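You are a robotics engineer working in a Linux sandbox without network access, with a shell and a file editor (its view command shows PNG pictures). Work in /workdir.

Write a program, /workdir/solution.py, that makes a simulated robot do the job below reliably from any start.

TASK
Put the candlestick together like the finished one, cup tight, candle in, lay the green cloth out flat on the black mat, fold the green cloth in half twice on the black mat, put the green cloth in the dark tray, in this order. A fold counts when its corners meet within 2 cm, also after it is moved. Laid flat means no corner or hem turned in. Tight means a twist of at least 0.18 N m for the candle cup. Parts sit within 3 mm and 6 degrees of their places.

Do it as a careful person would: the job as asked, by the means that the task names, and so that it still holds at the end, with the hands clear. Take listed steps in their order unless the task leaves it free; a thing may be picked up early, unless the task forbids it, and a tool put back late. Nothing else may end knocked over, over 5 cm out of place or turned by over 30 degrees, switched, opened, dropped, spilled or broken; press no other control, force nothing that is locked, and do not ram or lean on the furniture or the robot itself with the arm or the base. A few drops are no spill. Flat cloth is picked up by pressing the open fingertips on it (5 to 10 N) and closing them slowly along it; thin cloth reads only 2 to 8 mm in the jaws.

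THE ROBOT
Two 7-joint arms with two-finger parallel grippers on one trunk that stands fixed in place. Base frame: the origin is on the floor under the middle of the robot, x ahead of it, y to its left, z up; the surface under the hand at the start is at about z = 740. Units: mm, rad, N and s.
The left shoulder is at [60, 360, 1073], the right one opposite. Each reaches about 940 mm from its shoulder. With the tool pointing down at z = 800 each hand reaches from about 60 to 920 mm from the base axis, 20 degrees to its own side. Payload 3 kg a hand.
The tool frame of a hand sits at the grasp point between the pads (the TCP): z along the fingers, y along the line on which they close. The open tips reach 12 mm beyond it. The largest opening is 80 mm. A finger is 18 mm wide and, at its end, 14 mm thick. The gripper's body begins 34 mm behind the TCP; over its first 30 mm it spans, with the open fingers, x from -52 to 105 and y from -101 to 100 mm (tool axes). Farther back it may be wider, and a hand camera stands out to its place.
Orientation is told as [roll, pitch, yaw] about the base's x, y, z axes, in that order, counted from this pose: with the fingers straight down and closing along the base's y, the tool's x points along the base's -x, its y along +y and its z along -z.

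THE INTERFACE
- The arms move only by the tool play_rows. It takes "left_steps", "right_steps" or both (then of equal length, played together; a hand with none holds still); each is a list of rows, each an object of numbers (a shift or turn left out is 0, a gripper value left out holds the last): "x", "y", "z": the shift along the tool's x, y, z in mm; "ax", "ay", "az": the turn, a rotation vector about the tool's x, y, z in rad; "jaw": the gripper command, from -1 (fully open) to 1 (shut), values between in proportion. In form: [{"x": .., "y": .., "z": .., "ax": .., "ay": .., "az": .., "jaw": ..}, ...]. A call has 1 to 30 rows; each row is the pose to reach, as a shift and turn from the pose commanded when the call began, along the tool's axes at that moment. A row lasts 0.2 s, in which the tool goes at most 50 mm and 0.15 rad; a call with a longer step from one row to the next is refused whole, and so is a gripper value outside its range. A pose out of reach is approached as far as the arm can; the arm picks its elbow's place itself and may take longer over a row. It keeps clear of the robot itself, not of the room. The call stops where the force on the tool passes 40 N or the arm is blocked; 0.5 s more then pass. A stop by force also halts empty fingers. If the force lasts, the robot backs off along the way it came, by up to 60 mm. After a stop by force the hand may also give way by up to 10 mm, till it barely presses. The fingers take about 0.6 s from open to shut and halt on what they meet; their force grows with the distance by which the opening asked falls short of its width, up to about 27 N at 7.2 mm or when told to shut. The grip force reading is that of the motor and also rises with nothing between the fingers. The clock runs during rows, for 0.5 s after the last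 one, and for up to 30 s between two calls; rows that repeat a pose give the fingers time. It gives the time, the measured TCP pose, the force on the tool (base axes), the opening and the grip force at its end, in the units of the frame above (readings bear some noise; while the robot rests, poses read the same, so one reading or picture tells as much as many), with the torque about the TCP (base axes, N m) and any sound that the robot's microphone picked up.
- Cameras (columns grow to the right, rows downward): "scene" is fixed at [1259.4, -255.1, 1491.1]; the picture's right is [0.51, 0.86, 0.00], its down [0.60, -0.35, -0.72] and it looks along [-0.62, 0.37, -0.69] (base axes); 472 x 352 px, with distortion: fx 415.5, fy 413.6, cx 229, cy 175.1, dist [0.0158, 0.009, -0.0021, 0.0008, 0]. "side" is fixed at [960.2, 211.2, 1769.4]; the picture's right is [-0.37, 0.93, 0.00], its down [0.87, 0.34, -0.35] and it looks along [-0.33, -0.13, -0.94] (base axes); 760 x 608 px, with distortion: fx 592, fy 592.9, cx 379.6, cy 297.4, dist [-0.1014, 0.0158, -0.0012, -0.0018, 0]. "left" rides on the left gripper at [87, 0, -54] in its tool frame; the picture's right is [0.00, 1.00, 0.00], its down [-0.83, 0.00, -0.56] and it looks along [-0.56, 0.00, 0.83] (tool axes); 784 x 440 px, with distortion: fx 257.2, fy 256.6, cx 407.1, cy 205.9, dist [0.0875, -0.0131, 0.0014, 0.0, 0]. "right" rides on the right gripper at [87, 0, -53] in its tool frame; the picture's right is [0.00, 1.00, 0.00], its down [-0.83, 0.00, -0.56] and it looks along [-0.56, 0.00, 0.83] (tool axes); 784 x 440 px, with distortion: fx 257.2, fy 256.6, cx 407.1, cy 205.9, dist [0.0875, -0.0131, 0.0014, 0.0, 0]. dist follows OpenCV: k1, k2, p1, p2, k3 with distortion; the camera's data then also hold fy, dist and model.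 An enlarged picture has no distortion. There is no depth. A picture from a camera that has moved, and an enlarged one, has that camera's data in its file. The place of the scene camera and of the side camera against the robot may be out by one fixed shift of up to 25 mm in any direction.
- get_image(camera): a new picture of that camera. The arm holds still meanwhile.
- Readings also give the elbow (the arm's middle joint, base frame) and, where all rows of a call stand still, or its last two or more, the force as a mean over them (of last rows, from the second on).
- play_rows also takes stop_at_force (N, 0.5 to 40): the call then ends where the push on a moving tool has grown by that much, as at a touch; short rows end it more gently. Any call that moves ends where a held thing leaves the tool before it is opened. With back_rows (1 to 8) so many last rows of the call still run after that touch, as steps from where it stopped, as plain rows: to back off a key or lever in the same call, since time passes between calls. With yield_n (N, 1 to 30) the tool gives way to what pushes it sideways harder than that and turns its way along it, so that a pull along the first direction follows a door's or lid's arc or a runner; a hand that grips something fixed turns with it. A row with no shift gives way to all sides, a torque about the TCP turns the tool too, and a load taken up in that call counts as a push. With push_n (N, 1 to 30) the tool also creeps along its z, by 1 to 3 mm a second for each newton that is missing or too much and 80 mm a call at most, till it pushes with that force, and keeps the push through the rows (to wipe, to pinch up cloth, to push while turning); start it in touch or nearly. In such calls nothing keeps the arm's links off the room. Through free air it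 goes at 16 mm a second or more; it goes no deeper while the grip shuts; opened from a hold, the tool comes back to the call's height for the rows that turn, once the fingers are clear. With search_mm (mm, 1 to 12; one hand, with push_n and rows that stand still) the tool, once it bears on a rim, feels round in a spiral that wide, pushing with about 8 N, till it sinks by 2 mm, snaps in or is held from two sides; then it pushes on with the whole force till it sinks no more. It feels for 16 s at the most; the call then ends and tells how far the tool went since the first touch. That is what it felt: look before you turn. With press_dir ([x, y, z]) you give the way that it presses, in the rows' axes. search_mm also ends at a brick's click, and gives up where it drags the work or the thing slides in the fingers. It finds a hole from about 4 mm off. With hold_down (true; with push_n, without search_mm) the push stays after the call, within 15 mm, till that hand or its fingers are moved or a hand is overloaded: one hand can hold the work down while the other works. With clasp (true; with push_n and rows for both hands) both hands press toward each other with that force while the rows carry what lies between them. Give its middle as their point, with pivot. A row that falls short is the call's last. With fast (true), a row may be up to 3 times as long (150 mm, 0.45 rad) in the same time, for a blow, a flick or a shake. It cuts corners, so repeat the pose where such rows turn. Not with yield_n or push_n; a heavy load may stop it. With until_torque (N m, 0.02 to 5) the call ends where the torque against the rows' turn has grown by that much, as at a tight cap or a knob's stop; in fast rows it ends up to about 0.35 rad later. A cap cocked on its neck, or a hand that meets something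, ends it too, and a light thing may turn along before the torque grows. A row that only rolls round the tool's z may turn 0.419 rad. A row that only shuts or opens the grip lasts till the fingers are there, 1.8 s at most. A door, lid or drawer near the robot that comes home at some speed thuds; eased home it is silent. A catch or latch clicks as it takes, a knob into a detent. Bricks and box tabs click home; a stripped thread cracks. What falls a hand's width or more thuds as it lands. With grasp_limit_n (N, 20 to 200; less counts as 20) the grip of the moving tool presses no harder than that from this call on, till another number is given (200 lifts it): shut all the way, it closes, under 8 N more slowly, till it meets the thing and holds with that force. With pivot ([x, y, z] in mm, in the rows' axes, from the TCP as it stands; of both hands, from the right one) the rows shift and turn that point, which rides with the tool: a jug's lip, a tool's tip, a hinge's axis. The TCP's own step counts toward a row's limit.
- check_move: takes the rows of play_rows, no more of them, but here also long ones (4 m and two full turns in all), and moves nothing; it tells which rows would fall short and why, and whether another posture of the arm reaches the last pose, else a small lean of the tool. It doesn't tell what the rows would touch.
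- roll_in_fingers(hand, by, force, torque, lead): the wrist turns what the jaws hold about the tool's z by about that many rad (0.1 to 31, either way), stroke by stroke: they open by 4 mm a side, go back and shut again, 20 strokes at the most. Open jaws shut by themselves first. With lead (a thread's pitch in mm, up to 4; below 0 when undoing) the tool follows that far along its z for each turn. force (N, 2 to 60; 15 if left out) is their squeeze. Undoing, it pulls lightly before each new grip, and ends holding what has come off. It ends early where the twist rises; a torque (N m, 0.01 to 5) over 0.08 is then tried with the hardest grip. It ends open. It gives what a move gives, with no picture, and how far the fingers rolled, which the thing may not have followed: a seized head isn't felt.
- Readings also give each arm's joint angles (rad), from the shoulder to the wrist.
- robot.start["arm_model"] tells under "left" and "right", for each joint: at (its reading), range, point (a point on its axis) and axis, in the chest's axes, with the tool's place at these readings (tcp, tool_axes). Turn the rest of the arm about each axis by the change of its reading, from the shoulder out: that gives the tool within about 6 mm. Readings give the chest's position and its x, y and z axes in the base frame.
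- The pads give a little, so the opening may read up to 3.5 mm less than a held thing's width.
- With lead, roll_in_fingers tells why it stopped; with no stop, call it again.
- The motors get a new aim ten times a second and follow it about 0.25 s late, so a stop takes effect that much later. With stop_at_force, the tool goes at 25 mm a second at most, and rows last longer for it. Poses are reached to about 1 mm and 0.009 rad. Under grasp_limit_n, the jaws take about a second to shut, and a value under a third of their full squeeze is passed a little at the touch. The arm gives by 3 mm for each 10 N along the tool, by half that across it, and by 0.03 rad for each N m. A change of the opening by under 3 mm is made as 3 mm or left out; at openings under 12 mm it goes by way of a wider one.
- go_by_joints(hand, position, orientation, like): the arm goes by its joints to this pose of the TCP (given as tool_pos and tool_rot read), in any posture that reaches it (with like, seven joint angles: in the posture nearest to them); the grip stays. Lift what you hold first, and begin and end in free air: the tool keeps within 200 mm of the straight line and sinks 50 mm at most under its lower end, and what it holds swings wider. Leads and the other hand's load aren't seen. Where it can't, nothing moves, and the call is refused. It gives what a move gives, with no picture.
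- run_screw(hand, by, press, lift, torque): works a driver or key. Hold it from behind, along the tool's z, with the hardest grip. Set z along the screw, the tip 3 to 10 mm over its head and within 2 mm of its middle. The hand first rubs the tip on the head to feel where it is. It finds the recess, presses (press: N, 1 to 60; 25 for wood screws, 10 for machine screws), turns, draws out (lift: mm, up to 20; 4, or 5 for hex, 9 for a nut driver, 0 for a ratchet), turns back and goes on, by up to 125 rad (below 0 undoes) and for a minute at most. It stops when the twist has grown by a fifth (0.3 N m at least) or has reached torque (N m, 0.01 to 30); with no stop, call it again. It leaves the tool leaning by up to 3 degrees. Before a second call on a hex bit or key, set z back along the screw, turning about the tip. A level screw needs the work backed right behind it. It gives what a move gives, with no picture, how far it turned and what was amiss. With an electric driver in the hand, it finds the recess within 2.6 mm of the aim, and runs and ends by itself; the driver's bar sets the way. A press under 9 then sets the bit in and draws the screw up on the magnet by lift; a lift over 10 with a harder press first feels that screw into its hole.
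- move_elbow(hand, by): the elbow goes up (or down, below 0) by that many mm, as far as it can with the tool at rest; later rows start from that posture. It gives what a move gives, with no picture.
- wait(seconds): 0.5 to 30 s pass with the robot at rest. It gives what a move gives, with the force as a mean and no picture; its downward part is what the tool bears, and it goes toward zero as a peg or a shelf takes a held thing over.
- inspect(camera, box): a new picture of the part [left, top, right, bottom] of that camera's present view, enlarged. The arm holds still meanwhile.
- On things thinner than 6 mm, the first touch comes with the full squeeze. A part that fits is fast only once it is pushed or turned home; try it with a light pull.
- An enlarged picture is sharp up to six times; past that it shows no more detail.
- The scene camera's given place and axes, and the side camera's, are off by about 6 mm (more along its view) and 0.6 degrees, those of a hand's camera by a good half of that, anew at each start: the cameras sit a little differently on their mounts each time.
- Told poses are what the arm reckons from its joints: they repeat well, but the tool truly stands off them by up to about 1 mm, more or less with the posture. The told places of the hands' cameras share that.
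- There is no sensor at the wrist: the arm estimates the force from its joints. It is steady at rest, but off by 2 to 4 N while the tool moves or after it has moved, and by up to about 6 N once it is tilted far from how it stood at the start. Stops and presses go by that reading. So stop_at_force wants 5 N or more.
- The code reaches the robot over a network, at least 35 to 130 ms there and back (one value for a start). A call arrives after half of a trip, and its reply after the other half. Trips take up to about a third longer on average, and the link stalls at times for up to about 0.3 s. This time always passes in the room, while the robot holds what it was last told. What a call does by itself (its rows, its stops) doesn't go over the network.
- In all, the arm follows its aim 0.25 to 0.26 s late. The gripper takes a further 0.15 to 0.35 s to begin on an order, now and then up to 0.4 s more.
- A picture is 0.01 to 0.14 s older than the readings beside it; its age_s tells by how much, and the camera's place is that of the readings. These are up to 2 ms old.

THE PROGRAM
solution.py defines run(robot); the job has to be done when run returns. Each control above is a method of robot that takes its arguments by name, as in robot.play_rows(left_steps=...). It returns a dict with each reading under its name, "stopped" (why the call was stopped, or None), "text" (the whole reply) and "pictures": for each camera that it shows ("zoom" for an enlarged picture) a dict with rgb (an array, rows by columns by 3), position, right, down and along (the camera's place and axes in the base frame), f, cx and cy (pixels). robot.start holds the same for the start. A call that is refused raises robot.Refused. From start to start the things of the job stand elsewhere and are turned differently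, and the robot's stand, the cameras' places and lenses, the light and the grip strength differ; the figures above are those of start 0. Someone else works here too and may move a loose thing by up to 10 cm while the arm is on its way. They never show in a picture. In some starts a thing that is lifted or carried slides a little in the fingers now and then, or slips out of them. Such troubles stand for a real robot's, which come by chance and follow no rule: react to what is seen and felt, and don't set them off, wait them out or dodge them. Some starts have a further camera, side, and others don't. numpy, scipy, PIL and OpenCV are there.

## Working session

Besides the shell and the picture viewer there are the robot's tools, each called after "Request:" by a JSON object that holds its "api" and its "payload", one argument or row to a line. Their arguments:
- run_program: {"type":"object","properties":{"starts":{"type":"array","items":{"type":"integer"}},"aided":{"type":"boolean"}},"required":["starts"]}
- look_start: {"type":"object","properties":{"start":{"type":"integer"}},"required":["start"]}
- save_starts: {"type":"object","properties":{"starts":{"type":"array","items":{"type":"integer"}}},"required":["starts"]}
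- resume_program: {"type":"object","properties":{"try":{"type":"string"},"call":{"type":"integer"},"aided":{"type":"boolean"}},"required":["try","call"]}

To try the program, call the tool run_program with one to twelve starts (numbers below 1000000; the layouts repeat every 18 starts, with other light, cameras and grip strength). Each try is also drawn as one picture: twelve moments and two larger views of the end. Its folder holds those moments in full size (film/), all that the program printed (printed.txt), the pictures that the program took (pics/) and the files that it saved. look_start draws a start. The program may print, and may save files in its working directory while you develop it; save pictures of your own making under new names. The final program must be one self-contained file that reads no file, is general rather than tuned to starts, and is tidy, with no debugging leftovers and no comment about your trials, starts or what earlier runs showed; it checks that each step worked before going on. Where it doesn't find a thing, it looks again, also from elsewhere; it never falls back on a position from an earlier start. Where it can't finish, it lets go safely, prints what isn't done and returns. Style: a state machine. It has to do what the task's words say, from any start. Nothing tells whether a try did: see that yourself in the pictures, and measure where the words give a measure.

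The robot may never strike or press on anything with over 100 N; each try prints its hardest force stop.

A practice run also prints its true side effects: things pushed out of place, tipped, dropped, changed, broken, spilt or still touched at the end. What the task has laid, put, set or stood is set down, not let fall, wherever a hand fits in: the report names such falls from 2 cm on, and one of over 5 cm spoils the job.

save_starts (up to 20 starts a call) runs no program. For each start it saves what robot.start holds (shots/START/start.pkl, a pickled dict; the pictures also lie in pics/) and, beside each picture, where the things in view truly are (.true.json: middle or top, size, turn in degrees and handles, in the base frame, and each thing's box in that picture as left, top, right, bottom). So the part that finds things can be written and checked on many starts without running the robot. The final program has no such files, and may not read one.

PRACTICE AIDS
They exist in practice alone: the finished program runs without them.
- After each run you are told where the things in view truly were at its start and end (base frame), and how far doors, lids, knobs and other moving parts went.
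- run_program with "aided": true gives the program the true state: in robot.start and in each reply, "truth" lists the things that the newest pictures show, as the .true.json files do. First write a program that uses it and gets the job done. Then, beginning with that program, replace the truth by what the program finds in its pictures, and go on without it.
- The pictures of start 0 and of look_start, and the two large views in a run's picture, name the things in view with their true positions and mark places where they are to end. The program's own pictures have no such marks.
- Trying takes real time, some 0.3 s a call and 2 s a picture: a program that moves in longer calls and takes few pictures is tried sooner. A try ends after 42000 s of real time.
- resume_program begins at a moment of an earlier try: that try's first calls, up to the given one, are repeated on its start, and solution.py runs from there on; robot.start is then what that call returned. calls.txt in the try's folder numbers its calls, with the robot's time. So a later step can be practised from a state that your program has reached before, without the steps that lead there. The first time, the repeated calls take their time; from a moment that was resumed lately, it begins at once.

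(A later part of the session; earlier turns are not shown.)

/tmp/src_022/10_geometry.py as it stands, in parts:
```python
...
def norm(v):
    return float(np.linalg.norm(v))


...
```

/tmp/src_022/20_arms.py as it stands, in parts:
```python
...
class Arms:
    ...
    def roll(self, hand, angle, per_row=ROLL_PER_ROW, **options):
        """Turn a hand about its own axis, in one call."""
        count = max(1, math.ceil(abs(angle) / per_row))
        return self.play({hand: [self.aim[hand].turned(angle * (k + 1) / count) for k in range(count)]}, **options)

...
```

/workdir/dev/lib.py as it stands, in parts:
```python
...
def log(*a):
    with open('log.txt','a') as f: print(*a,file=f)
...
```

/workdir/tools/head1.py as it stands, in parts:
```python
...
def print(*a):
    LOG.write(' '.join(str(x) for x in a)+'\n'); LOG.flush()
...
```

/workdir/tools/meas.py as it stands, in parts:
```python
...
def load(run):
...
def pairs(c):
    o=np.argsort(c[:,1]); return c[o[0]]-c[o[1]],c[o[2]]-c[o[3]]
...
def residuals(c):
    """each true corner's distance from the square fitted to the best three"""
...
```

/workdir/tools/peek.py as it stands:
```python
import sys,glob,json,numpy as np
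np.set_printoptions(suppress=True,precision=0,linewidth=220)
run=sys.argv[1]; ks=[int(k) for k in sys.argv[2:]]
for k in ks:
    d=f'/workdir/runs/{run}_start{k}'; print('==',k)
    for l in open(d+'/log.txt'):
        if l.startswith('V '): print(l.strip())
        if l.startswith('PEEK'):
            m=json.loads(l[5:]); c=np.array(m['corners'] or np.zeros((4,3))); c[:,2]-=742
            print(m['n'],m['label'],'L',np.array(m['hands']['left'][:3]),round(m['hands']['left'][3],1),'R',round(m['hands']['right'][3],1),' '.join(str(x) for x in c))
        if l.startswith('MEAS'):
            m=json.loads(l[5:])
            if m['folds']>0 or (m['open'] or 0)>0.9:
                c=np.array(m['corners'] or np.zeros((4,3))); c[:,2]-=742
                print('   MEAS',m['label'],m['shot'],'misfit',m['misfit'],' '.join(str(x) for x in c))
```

View /workdir/view/a.png

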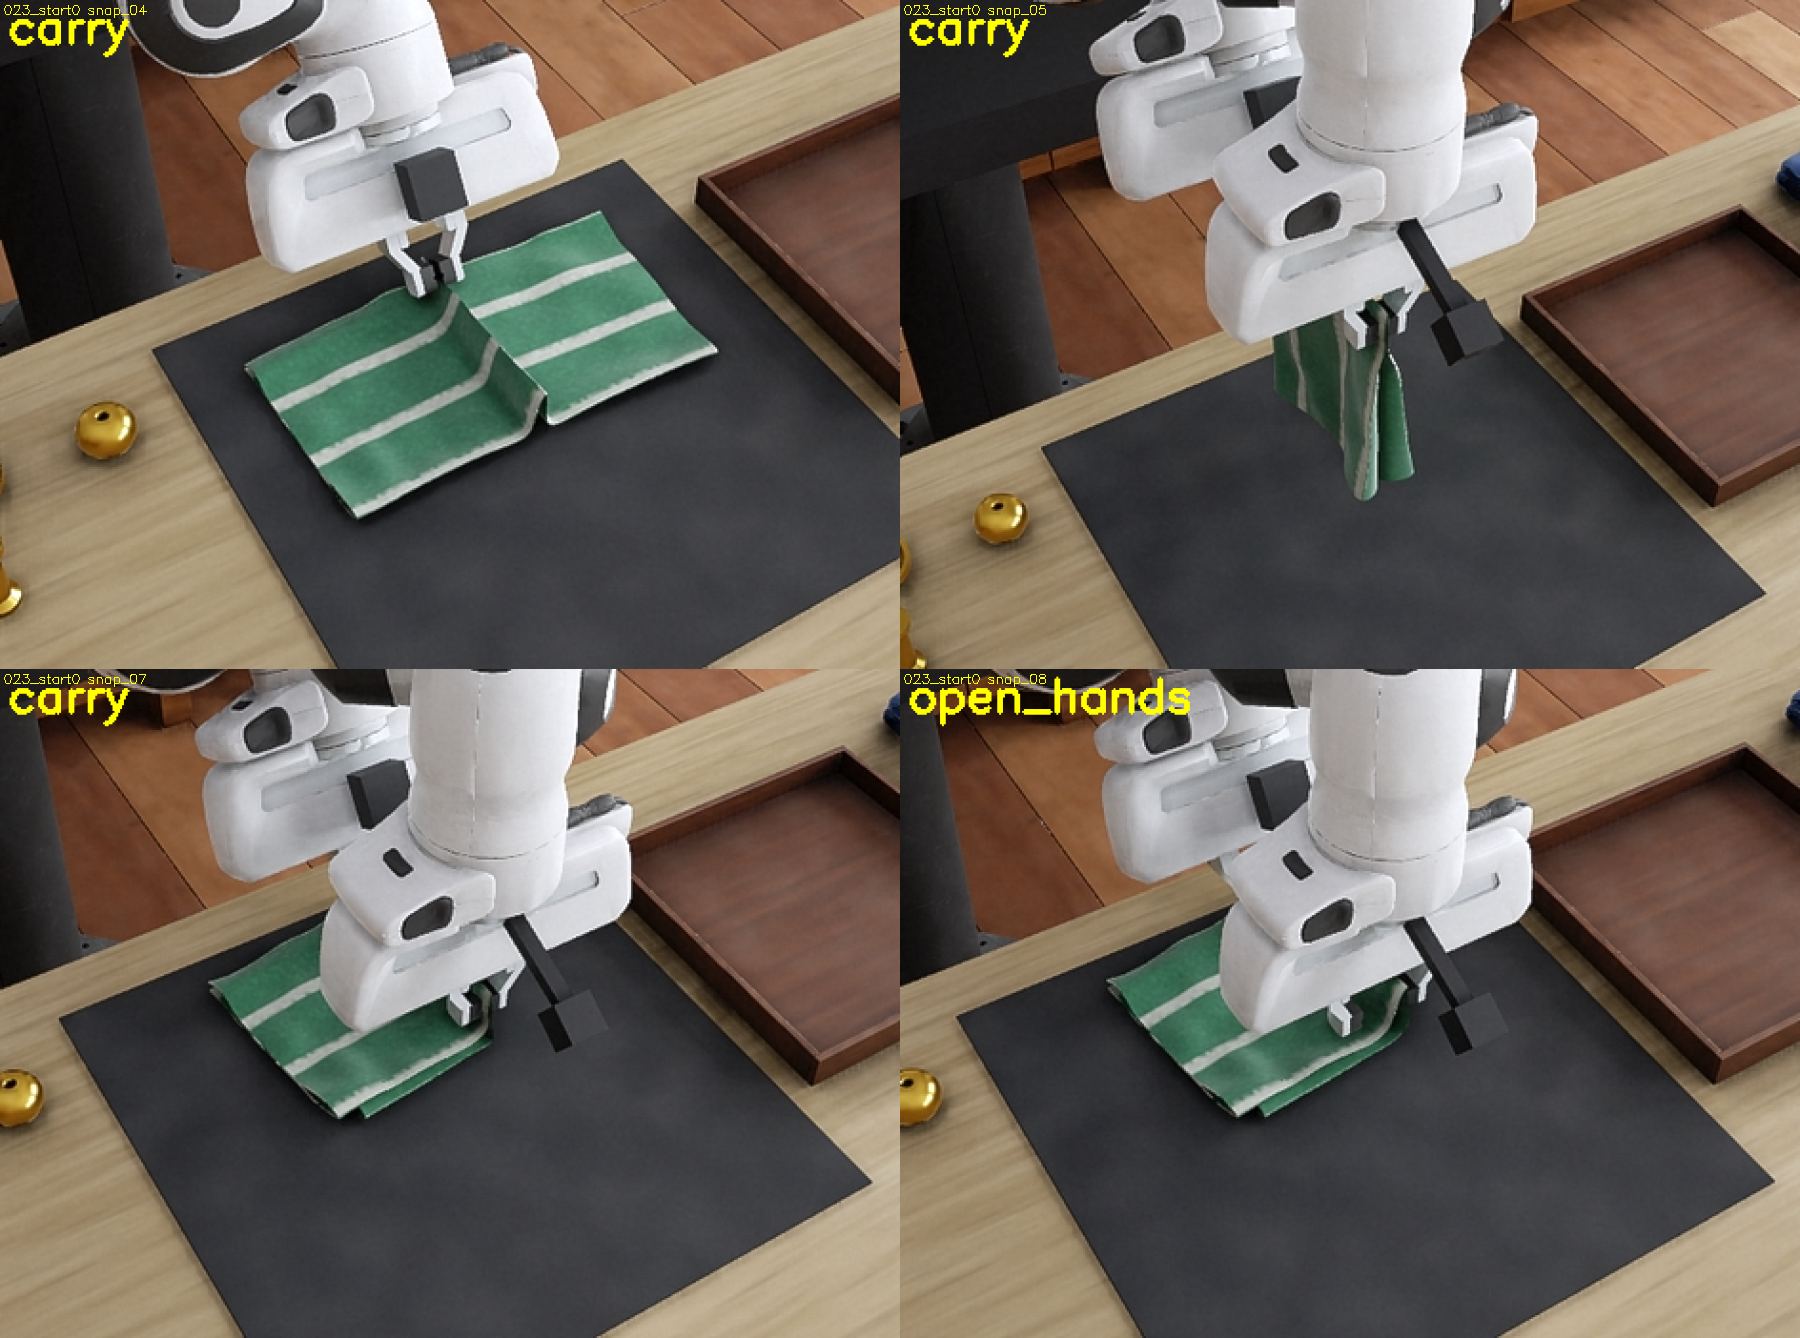

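```bash
cd /workdir; cat > /tmp/a.py <<'E'
import sys; sys.path.insert(0,'/workdir/tools')
from meas import *
for run in ('022',):
  for k,ev in load(run).items():
    ev=[e for e in ev if not isinstance(e,str)]
    inset=[l for l in open(ev[0]['dir']+'/log.txt') if l.startswith('V ')][0].split()[2][:2]
    cyc=0
    for i,m in enumerate(ev):
        if m['label']=='unfold': cyc+=1
        if m['label']=='fold_first':
            f=ev[i-1]; last=f if f['label']!='smooth' else ev[i-2]
            c=np.array(f['corners']); s=np.linalg.norm((c-np.roll(c,-1,0))[:,:2],axis=1)
            a,b=pairs(np.array(m['corners'])); cc=np.array(m['corners']); o=np.argsort(cc[:,1])
            print(k,'in',inset,'cyc',cyc,last['label'][:4],'shot',f['shot'],'m',f['misfit'],'open',f['open'],'sides',s,'z',c[:,2]-742,'res',residuals(c),'| F1 m',m['misfit'],a,b,'z',cc[:,2]-742)
E
python /tmp/a.py; grep -h "play_rows" runs/02[12]*/log.txt | grep -E " w[2-6]\.[0-9] g[0-9]\.[0-9]( |$)" | wc -l;  grep -h "play_rows" runs/02[12]*/log.txt | grep -E " w[2-6]\.[0-9] g2[0-9]\.[0-9]( |$)" | wc -l; grep "play_rows" runs/022*/log.txt | grep -E " w[2-9]\.[0-9] g[0-9]\.[0-9]( |$)" | cut -c1-200 | head
```

```text
24 in 50 cyc 0 away shot 7 m 10.8 open 0.95 sides [290. 286. 293. 294.] z [ 4. 16.  9.  1.] res [1. 6. 1. 1.] | F1 m 7.3 [-6. -2.  3.] [-7. -3.  1.] z [4. 1. 1. 2.]
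25 in 50 cyc 0 away shot 16 m 10.3 open 0.97 sides [280. 289. 293. 298.] z [ 1. 21.  6.  1.] res [ 4. 15.  2.  2.] | F1 m 8.3 [-3. -3.  1.] [-4. -3. -1.] z [2. 1. 2. 1.]
26 in 50 cyc 0 towa shot 9 m 6.0 open 0.97 sides [290. 292. 294. 292.] z [ 4.  1.  1. 11.] res [1. 2. 4. 1.] | F1 m 15.6 [ 12. -11.   1.] [  5. -10.   0.] z [2. 1. 1. 1.]
26 in 50 cyc 1 away shot 22 m 12.1 open 0.96 sides [287. 288. 290. 293.] z [ 1. 13.  3.  1.] res [1. 7. 1. 1.] | F1 m 18.5 [-2. -1.  1.] [ 5. -6.  2.] z [2. 1. 1. 3.]
27 in 50 cyc 0 towa shot 9 m 10.2 open 0.95 sides [288. 293. 290. 282.] z [ 8. 13.  3.  1.] res [ 2.  2.  1. 11.] | F1 m 6.1 [-6. -2.  5.] [-5. -6.  0.] z [6. 1. 4. 4.]
27 in 50 cyc 1 away shot 20 m 10.8 open 0.95 sides [287. 291. 284. 281.] z [1. 1. 7. 1.] res [ 3.  2.  1. 13.] | F1 m 29.2 [ 11. -17.  -7.] [-16. -25.   2.] z [1. 3. 1. 8.]
28 in 38 cyc 0 away shot 6 m 8.4 open 0.97 sides [283. 290. 289. 294.] z [ 8. 15. 13.  1.] res [1. 9. 2. 2.] | F1 m 22.1 [ 25. -16.  13.] [ -7. -19.   1.] z [14.  1.  1.  2.]
28 in 38 cyc 1 away shot 19 m 8.5 open 0.97 sides [282. 282. 284. 285.] z [ 7.  8.  7. 27.] res [ 5. 21.  5.  9.] | F1 m 15.6 [  1. -26. -15.] [ -9. -24.   4.] z [ 8. 12.  8. 23.]
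29 in 50 cyc 0 towa shot 9 m 6.6 open 0.98 sides [291. 293. 284. 294.] z [4. 3. 7. 1.] res [1. 1. 1. 8.] | F1 m 7.2 [ 5. -2. -3.] [-6. -7.  0.] z [1. 5. 8. 1.]
29 in 50 cyc 1 towa shot 20 m 6.1 open 0.97 sides [292. 292. 283. 288.] z [15. 10.  5.  1.] res [2. 1. 2. 8.] | F1 m 9.8 [ 7. -8.  0.] [ 7. -1. -4.] z [1. 1. 5. 1.]
30 in 50 cyc 0 towa shot 6 m 6.1 open 0.98 sides [286. 292. 289. 291.] z [10. 14.  1.  9.] res [1. 5. 2. 1.] | F1 m 3.5 [  5.  -7. -15.] [-1. -3. 11.] z [12. 16.  1.  1.]
30 in 50 cyc 1 away shot 14 m 8.2 open 0.97 sides [287. 293. 287. 288.] z [1. 1. 7. 1.] res [3. 2. 1. 5.] | F1 m 19.9 [ 22. -12.  -6.] [ -9. -22.   0.] z [1. 1. 1. 7.]
31 in 50 cyc 0 towa shot 6 m 7.4 open 0.97 sides [293. 289. 295. 287.] z [ 1. 11.  6.  1.] res [2. 2. 2. 7.] | F1 m 7.6 [-5.  0.  1.] [-5. -6.  0.] z [2. 1. 1. 1.]
31 in 50 cyc 1 towa shot 16 m 10.0 open 0.94 sides [279. 289. 290. 268.] z [ 2. 22.  1.  1.] res [ 6. 10.  5. 30.] | F1 m 9.6 [ 1. -9. -1.] [ 2. -6.  0.] z [2. 1. 1. 3.]
32 in 38 cyc 0 towa shot 7 m 13.7 open 0.96 sides [293. 287. 265. 294.] z [ 1. 11.  1.  1.] res [ 3.  3. 25.  2.] | F1 m 17.1 [  6. -13.  -1.] [-21. -11.   9.] z [ 2.  1. 11.  2.]
32 in 38 cyc 1 towa shot 23 m 15.2 open 0.97 sides [287. 289. 269. 279.] z [13. 14.  1. 18.] res [ 3.  3.  1. 27.] | F1 m 10.0 [-6. -3.  0.] [ -5. -16.  21.] z [ 1.  1.  1. 22.]
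33 in 14 cyc 0 towa shot 8 m 10.5 open 0.98 sides [287. 290. 291. 288.] z [ 1. 18.  2.  1.] res [2. 8. 2. 3.] | F1 m 10.8 [10. -9.  4.] [  0. -13.   2.] z [5. 1. 6. 8.]
33 in 14 cyc 1 away shot 15 m 7.0 open 0.98 sides [291. 292. 295. 288.] z [1. 1. 1. 9.] res [1. 1. 1. 5.] | F1 m 6.0 [3. 0. 0.] [-5. -6. -1.] z [4. 3. 1. 1.]
34 in 50 cyc 0 towa shot 5 m 6.2 open 0.97 sides [283. 289. 293. 288.] z [ 7. 13.  7.  6.] res [2. 9. 1. 2.] | F1 m 9.0 [ 0. -3.  3.] [-8. -8.  6.] z [4. 1. 1. 7.]
34 in 50 cyc 1 away shot 19 m 9.4 open 0.98 sides [289. 293. 293. 294.] z [9. 2. 4. 2.] res [2. 4. 1. 1.] | F1 m 15.6 [ 12. -12.  -2.] [  4. -11.  -4.] z [5. 1. 1. 3.]
35 in 50 cyc 0 towa shot 5 m 6.3 open 0.98 sides [294. 293. 295. 289.] z [1. 1. 1. 4.] res [2. 0. 2. 5.] | F1 m 15.6 [ 12. -10.   0.] [ 3. -7. -1.] z [1. 1. 2. 1.]
35 in 50 cyc 1 towa shot 12 m 8.4 open 0.96 sides [280. 290. 290. 289.] z [1. 1. 7. 1.] res [ 2. 14.  2.  3.] | F1 m 10.2 [-5. -6.  2.] [ -7. -12.   6.] z [6. 8. 2. 4.]
35 in 50 cyc 2 towa shot 23 m 5.0 open 0.98 sides [290. 294. 291. 296.] z [ 1.  1.  2. 10.] res [6. 2. 2. 2.] | F1 m 19.7 [ 15. -20.  -4.] [ -3. -13.   0.] z [1. 5. 1. 1.]
2052
757
runs/022_start24/log.txt:  #33 play_rows {'push_n': 7.0, 'grasp_limit_n': 200.0} t=57.5 rt=187 |l n7 [748.3, 176.6, 758.4] [0.005, 0.002, -1.721] F[-2.0, 1.2, 7.1] T[-0.33, 0.13, 0.11] w4.3 g6.9
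runs/022_start24/log.txt:  #34 play_rows {} t=58.3 rt=196 |l n1 [748.3, 176.6, 758.4] [0.005, 0.002, -1.721] F[-2.0, 1.3, 7.1] T[-0.35, 0.13, 0.11] w4.3 g6.9
runs/022_start24/log.txt:  #35 play_rows {} t=59.3 rt=205 |l n2 [747.0, 177.7, 779.7] [0.002, 0.002, -1.721] F[-0.5, 0.5, -1.0] T[-0.37, -0.1, -0.02] w3.4 g4.0
runs/022_start24/log.txt:  #36 play_rows {} t=62.5 rt=223 |l n13 [584.2, -58.9, 1142.5] [0.0, -0.002, -1.726] F[-0.3, 0.9, -0.6] T[-0.09, 0.02, 0.04] w3.4 g3.4
runs/022_start24/log.txt:  #37 play_rows {} t=66.8 rt=244 |l n18 [824.4, 194.9, 781.8] [-0.004, -0.003, -1.726] F[-0.8, 1.7, -0.1] T[-0.21, 0.01, 0.06] w3.4 g3.9
runs/022_start24/log.txt:  #38 play_rows {} t=67.8 rt=250 |l n2 [824.3, 194.6, 763.8] [-0.002, -0.003, -1.728] F[-0.6, 0.5, 1.3] T[-0.13, -0.03, 0.02] w3.4 g3.6
runs/022_start24/log.txt:  #50 play_rows {'push_n': 7.0, 'grasp_limit_n': 200.0} t=97.9 rt=374 |l n7 [778.9, 205.5, 758.7] [0.003, 0.004, -1.875] F[-0.9, -0.5, 7.1] T[-0.07, -0.08, 0.09] w4.7 g7.1 |r 
runs/022_start24/log.txt:  #51 play_rows {} t=98.7 rt=382 |l n1 [778.9, 205.5, 758.7] [0.003, 0.004, -1.875] F[-0.7, -0.4, 7.1] T[-0.08, -0.06, 0.09] w4.7 g7.1 |r n1 [718.7, 60.5, 759.2] [-0.002, 0.0,
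runs/022_start24/log.txt:  #52 play_rows {} t=100.2 rt=392 |l n2 [778.1, 206.1, 779.8] [-0.002, 0.004, -1.875] F[0.7, 1.0, 0.0] T[-0.27, 0.19, 0.01] w3.7 g4.5 |r n2 [717.3, 59.7, 779.8] [-0.002, -0.00
runs/022_start24/log.txt:  #53 play_rows {} t=102.9 rt=411 |l n10 [658.7, 155.5, 1072.1] [0.0, -0.005, -1.482] F[-0.7, 0.1, -0.8] T[-0.32, 0.02, 0.0] w3.7 g3.7 |r n10 [660.4, 2.8, 1071.9] [0.005, 0.00
```

```bash
cd /workdir; for k in 26 35 30 28 34; do python tools/peek.py 022 $k | grep -B1 -A4 "rst close_on\|^V" | grep -v "ond\|tow c\|^--\|^V" | awk 'NR<=40' | cut -c1-150 | grep -B1 -A4 "rst close_on"; done | head -75; grep -h "^pinched {'left.*'right" runs/022_start26/log.txt | tail -3
```

```text
   MEAS toward 9 misfit 6.0 [906. -71.   4.] [616. -68.   1.] [612. 224.   1.] [906. 221.  11.]
1 rst close_on L [761. 208. 778.] 2.3 R 2.6 [872. -80.   4.] [636. -69.   1.] [633. 226.   1.] [885. 212.  10.]
2 rst carry L [761. 208. 927.] 2.3 R 2.6 [758. -82.  58.] [757. -70.  44.] [750. 225.  39.] [764. 212.  42.]
3 rst carry L [500. 217. 927.] 2.3 R 2.6 [516. -74.  59.] [507. -62.  44.] [513. 233.  40.] [528. 220.  48.]
4 rst carry L [739. 216. 772.] 2.3 R 2.6 [623. -71.   2.] [612. -60.   1.] [612. 235.   1.] [617. 225.   1.]
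   MEAS fold_first 10 misfit 15.6 [624. -70.   2.] [612. -59.   1.] [612. 235.   1.] [617. 225.   1.]
--
   MEAS smooth 22 misfit 12.1 [607. -78.   1.] [894. -62.  13.] [889. 226.   3.] [599. 215.   1.]
10 rst close_on L [744. 202. 776.] 2.6 R 2.3 [625. -74.   1.] [876. -57.  14.] [856. 235.   8.] [632. 220.   1.]
11 rst carry L [744. 203. 927.] 2.6 R 2.3 [746. -68.  41.] [759. -61.  43.] [734. 232.  57.] [733. 213.  64.]
12 rst carry L [499. 215. 926.] 2.6 R 2.3 [512. -56.  42.] [527. -51.  47.] [514. 244.  56.] [498. 227.  66.]
13 rst carry L [738. 213. 772.] 2.6 R 2.3 [616. -59.   2.] [618. -58.   1.] [623. 240.   1.] [628. 233.   3.]
   MEAS fold_first 23 misfit 18.5 [616. -59.   2.] [618. -58.   1.] [623. 239.   1.] [628. 233.   3.]
   MEAS smooth 5 misfit 6.3 [886. -72.   1.] [592. -73.   1.] [589. 220.   1.] [884. 217.   4.]
1 rst close_on L [737. 204. 776.] 2.5 R 2.5 [854. -84.   1.] [612. -75.   1.] [609. 220.   1.] [865. 210.   4.]
2 rst carry L [736. 204. 927.] 2.5 R 2.5 [731. -88.  58.] [737. -76.  43.] [722. 218.  38.] [736. 208.  38.]
3 rst carry L [500. 217. 926.] 2.5 R 2.5 [491. -74.  60.] [496. -62.  43.] [494. 232.  37.] [505. 221.  38.]
4 rst carry L [738. 216. 773.] 2.5 R 2.5 [622. -71.   1.] [610. -61.   1.] [613. 235.   2.] [617. 227.   1.]
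   MEAS fold_first 6 misfit 15.6 [622. -71.   1.] [610. -61.   1.] [613. 234.   2.] [616. 227.   1.]
--
   MEAS smooth 12 misfit 8.4 [604. -67.   1.] [585. 212.   1.] [873. 248.   7.] [892. -41.   1.]
10 rst close_on L [733. 220. 777.] 2.4 R 2.4 [620. -64.   1.] [606. 222.   2.] [858. 249.   6.] [876. -42.   1.]
11 rst carry L [734. 221. 926.] 2.4 R 2.4 [743. -58.  38.] [736. 231.  39.] [756. 238.  43.] [745. -49.  45.]
12 rst carry L [500. 213. 927.] 2.4 R 2.4 [503. -65.  38.] [507. 224.  39.] [529. 228.  45.] [505. -56.  45.]
13 rst carry L [737. 214. 771.] 2.4 R 2.4 [614. -65.   6.] [612. 223.   8.] [619. 235.   2.] [619. -59.   4.]
   MEAS fold_first 13 misfit 10.2 [614. -65.   6.] [612. 223.   8.] [619. 235.   2.] [619. -59.   4.]
--
   MEAS smooth 23 misfit 5.0 [580. 230.   1.] [582. -60.   1.] [876. -66.   2.] [876. 225.  10.]
23 rst close_on L [730. 212. 778.] 2.5 R 2.5 [613. 235.   1.] [601. -55.   1.] [842. -77.   3.] [857. 216.   9.]
24 rst carry L [730. 213. 927.] 2.5 R 2.5 [726. 235.  48.] [710. -54.  41.] [730. -77.  59.] [738. 217.  41.]
25 rst carry L [502. 215. 928.] 2.5 R 2.5 [510. 239.  49.] [495. -51.  39.] [518. -73.  59.] [525. 221.  44.]
26 rst carry L [738. 215. 772.] 2.5 R 2.5 [623. 240.   2.] [607. -50.   4.] [622. -69.   1.] [620. 227.   1.]
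   MEAS fold_first 24 misfit 19.7 [623. 240.   1.] [606. -49.   5.] [621. -69.   1.] [620. 227.   1.]
   MEAS smooth 6 misfit 6.1 [623. 216.  10.] [616. -70.  14.] [908. -79.   1.] [914. 210.   9.]
1 rst close_on L [767. 198. 777.] 2.4 R 2.4 [643. 219.  10.] [632. -70.  14.] [887. -81.   2.] [895. 212.  11.]
2 rst carry L [767. 199. 927.] 2.4 R 2.4 [746. 214.  46.] [744. -71.  41.] [768. -77.  40.] [778. 216.  41.]
3 rst carry L [498. 216. 926.] 2.4 R 2.4 [486. 230.  43.] [491. -54.  39.] [515. -60.  40.] [518. 234.  41.]
4 rst carry L [738. 216. 772.] 2.4 R 2.4 [618. 232.  12.] [617. -56.  16.] [621. -63.   1.] [619. 235.   1.]
   MEAS fold_first 7 misfit 3.5 [618. 232.  12.] [616. -55.  16.] [621. -62.   1.] [619. 235.   1.]
--
   MEAS away 14 misfit 8.2 [610. -81.   1.] [598. 206.   1.] [891. 217.   7.] [898. -70.   1.]
14 rst close_on L [745. 199. 777.] 2.4 R 2.4 [639. -87.   1.] [614. 203.   1.] [869. 225.   7.] [891. -68.   1.]
15 rst carry L [745. 199. 927.] 2.4 R 2.4 [769. -78.  58.] [748. 201.  40.] [750. 224.  42.] [769. -68.  27.]
16 rst carry L [498. 215. 926.] 2.4 R 2.4 [515. -64.  59.] [519. 216.  42.] [523. 239.  44.] [522. -54.  29.]
17 rst carry L [737. 213. 772.] 2.4 R 2.4 [627. -68.   1.] [609. 219.   1.] [618. 241.   1.] [605. -56.   8.]
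   MEAS fold_first 15 misfit 19.9 [627. -68.   1.] [609. 219.   1.] [618. 241.   1.] [605. -56.   7.]
   MEAS away 6 misfit 8.4 [608. -73.   8.] [891. -63.  15.] [891. 227.  13.] [602. 221.   1.]
1 rst close_on L [747. 206. 776.] 2.7 R 2.4 [639. -80.   8.] [882. -60.  15.] [867. 234.  14.] [616. 216.   1.]
2 rst carry L [747. 206. 927.] 2.7 R 2.4 [732. -73.  56.] [769. -60.  35.] [770. 233.  45.] [756. 216.  39.]
3 rst carry L [500. 214. 926.] 2.7 R 2.4 [487. -63.  55.] [528. -52.  38.] [524. 242.  45.] [512. 225.  39.]
4 rst carry L [737. 214. 772.] 2.7 R 2.4 [629. -69.  13.] [604. -53.   1.] [619. 244.   1.] [611. 225.   2.]
   MEAS fold_first 7 misfit 22.1 [629. -69.  14.] [604. -53.   1.] [618. 244.   1.] [611. 225.   2.]
--
   MEAS away 19 misfit 8.5 [609. 243.   7.] [890. 222.   8.] [896. -60.   7.] [613. -42.  27.]
5 rst close_on L [750. 219. 778.] 2.4 R 2.1 [636. 248.   5.] [878. 222.   6.] [878. -63.   4.] [632. -38.  27.]
6 rst carry L [751. 220. 927.] 2.4 R 2.1 [767. 247.  58.] [770. 220.  53.] [768. -64.  41.] [726. -37.  48.]
7 rst carry L [501. 215. 928.] 2.4 R 2.1 [526. 242.  60.] [527. 214.  55.] [527. -68.  42.] [481. -42.  47.]
8 rst carry L [738. 215. 772.] 2.4 R 2.1 [626. 244.   8.] [617. 220.  12.] [617. -71.   6.] [619. -43.  25.]
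   MEAS fold_first 20 misfit 15.6 [626. 244.   8.] [617. 220.  12.] [616. -70.   8.] [615. -44.  23.]
   MEAS toward 5 misfit 6.2 [619. -67.   7.] [902. -62.  13.] [906. 227.   7.] [613. 221.   6.]
1 rst close_on L [760. 206. 777.] 2.4 R 2.8 [638. -69.   6.] [884. -63.  15.] [885. 231.   7.] [633. 222.   6.]
2 rst carry L [759. 206. 927.] 2.4 R 2.8 [750. -68.  43.] [779. -63.  47.] [778. 227.  43.] [765. 222.  42.]
3 rst carry L [501. 216. 926.] 2.4 R 2.8 [501. -58.  43.] [531. -53.  52.] [531. 237.  44.] [517. 232.  42.]
4 rst carry L [740. 215. 772.] 2.4 R 2.8 [619. -59.   4.] [619. -56.   1.] [624. 241.   1.] [616. 233.   7.]
   MEAS fold_first 6 misfit 9.0 [619. -59.   4.] [619. -56.   1.] [624. 241.   1.] [616. 233.   7.]
--
   MEAS smooth 19 misfit 9.4 [630. 255.   9.] [918. 231.   2.] [900. -61.   4.] [608. -38.   2.]
10 rst close_on L [771. 229. 776.] 2.4 R 2.4 [646. 252.   9.] [889. 224.   2.] [866. -67.   1.] [627. -41.   3.]
11 rst carry L [770. 230. 927.] 2.4 R 2.4 [759. 244.  42.] [781. 231.  47.] [757. -64.  59.] [752. -49.  41.]
12 rst carry L [500. 217. 928.] 2.4 R 2.4 [473. 229.  44.] [499. 218.  47.] [494. -76.  58.] [486. -63.  41.]
13 rst carry L [740. 217. 772.] 2.4 R 2.4 [616. 233.   6.] [621. 222.   2.] [624. -73.   1.] [612. -61.   3.]
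   MEAS fold_first 20 misfit 15.6 [616. 233.   5.] [620. 222.   1.] [626. -72.   1.] [614. -60.   3.]
pinched {'left': (2.9, array([642.5, 147.9]), array([1. , 0.2]), -1.4), 'right': (2.9, array([691.1, -39.3]), array([1. , 0.3]), 1.9)}
pinched {'left': (2.9, array([603.6, 158. ]), array([ 1. , -0.1]), -1.7), 'right': (2.9, array([604.1, -28.4]), array([ 1., -0.]), 1.6)}
pinched {'left': (2.6, array([744.5, 202.6]), array([-1., -0.]), -1.5), 'right': (2.3, array([752. , -54.9]), array([-1., -0.]), 1.6)}
```

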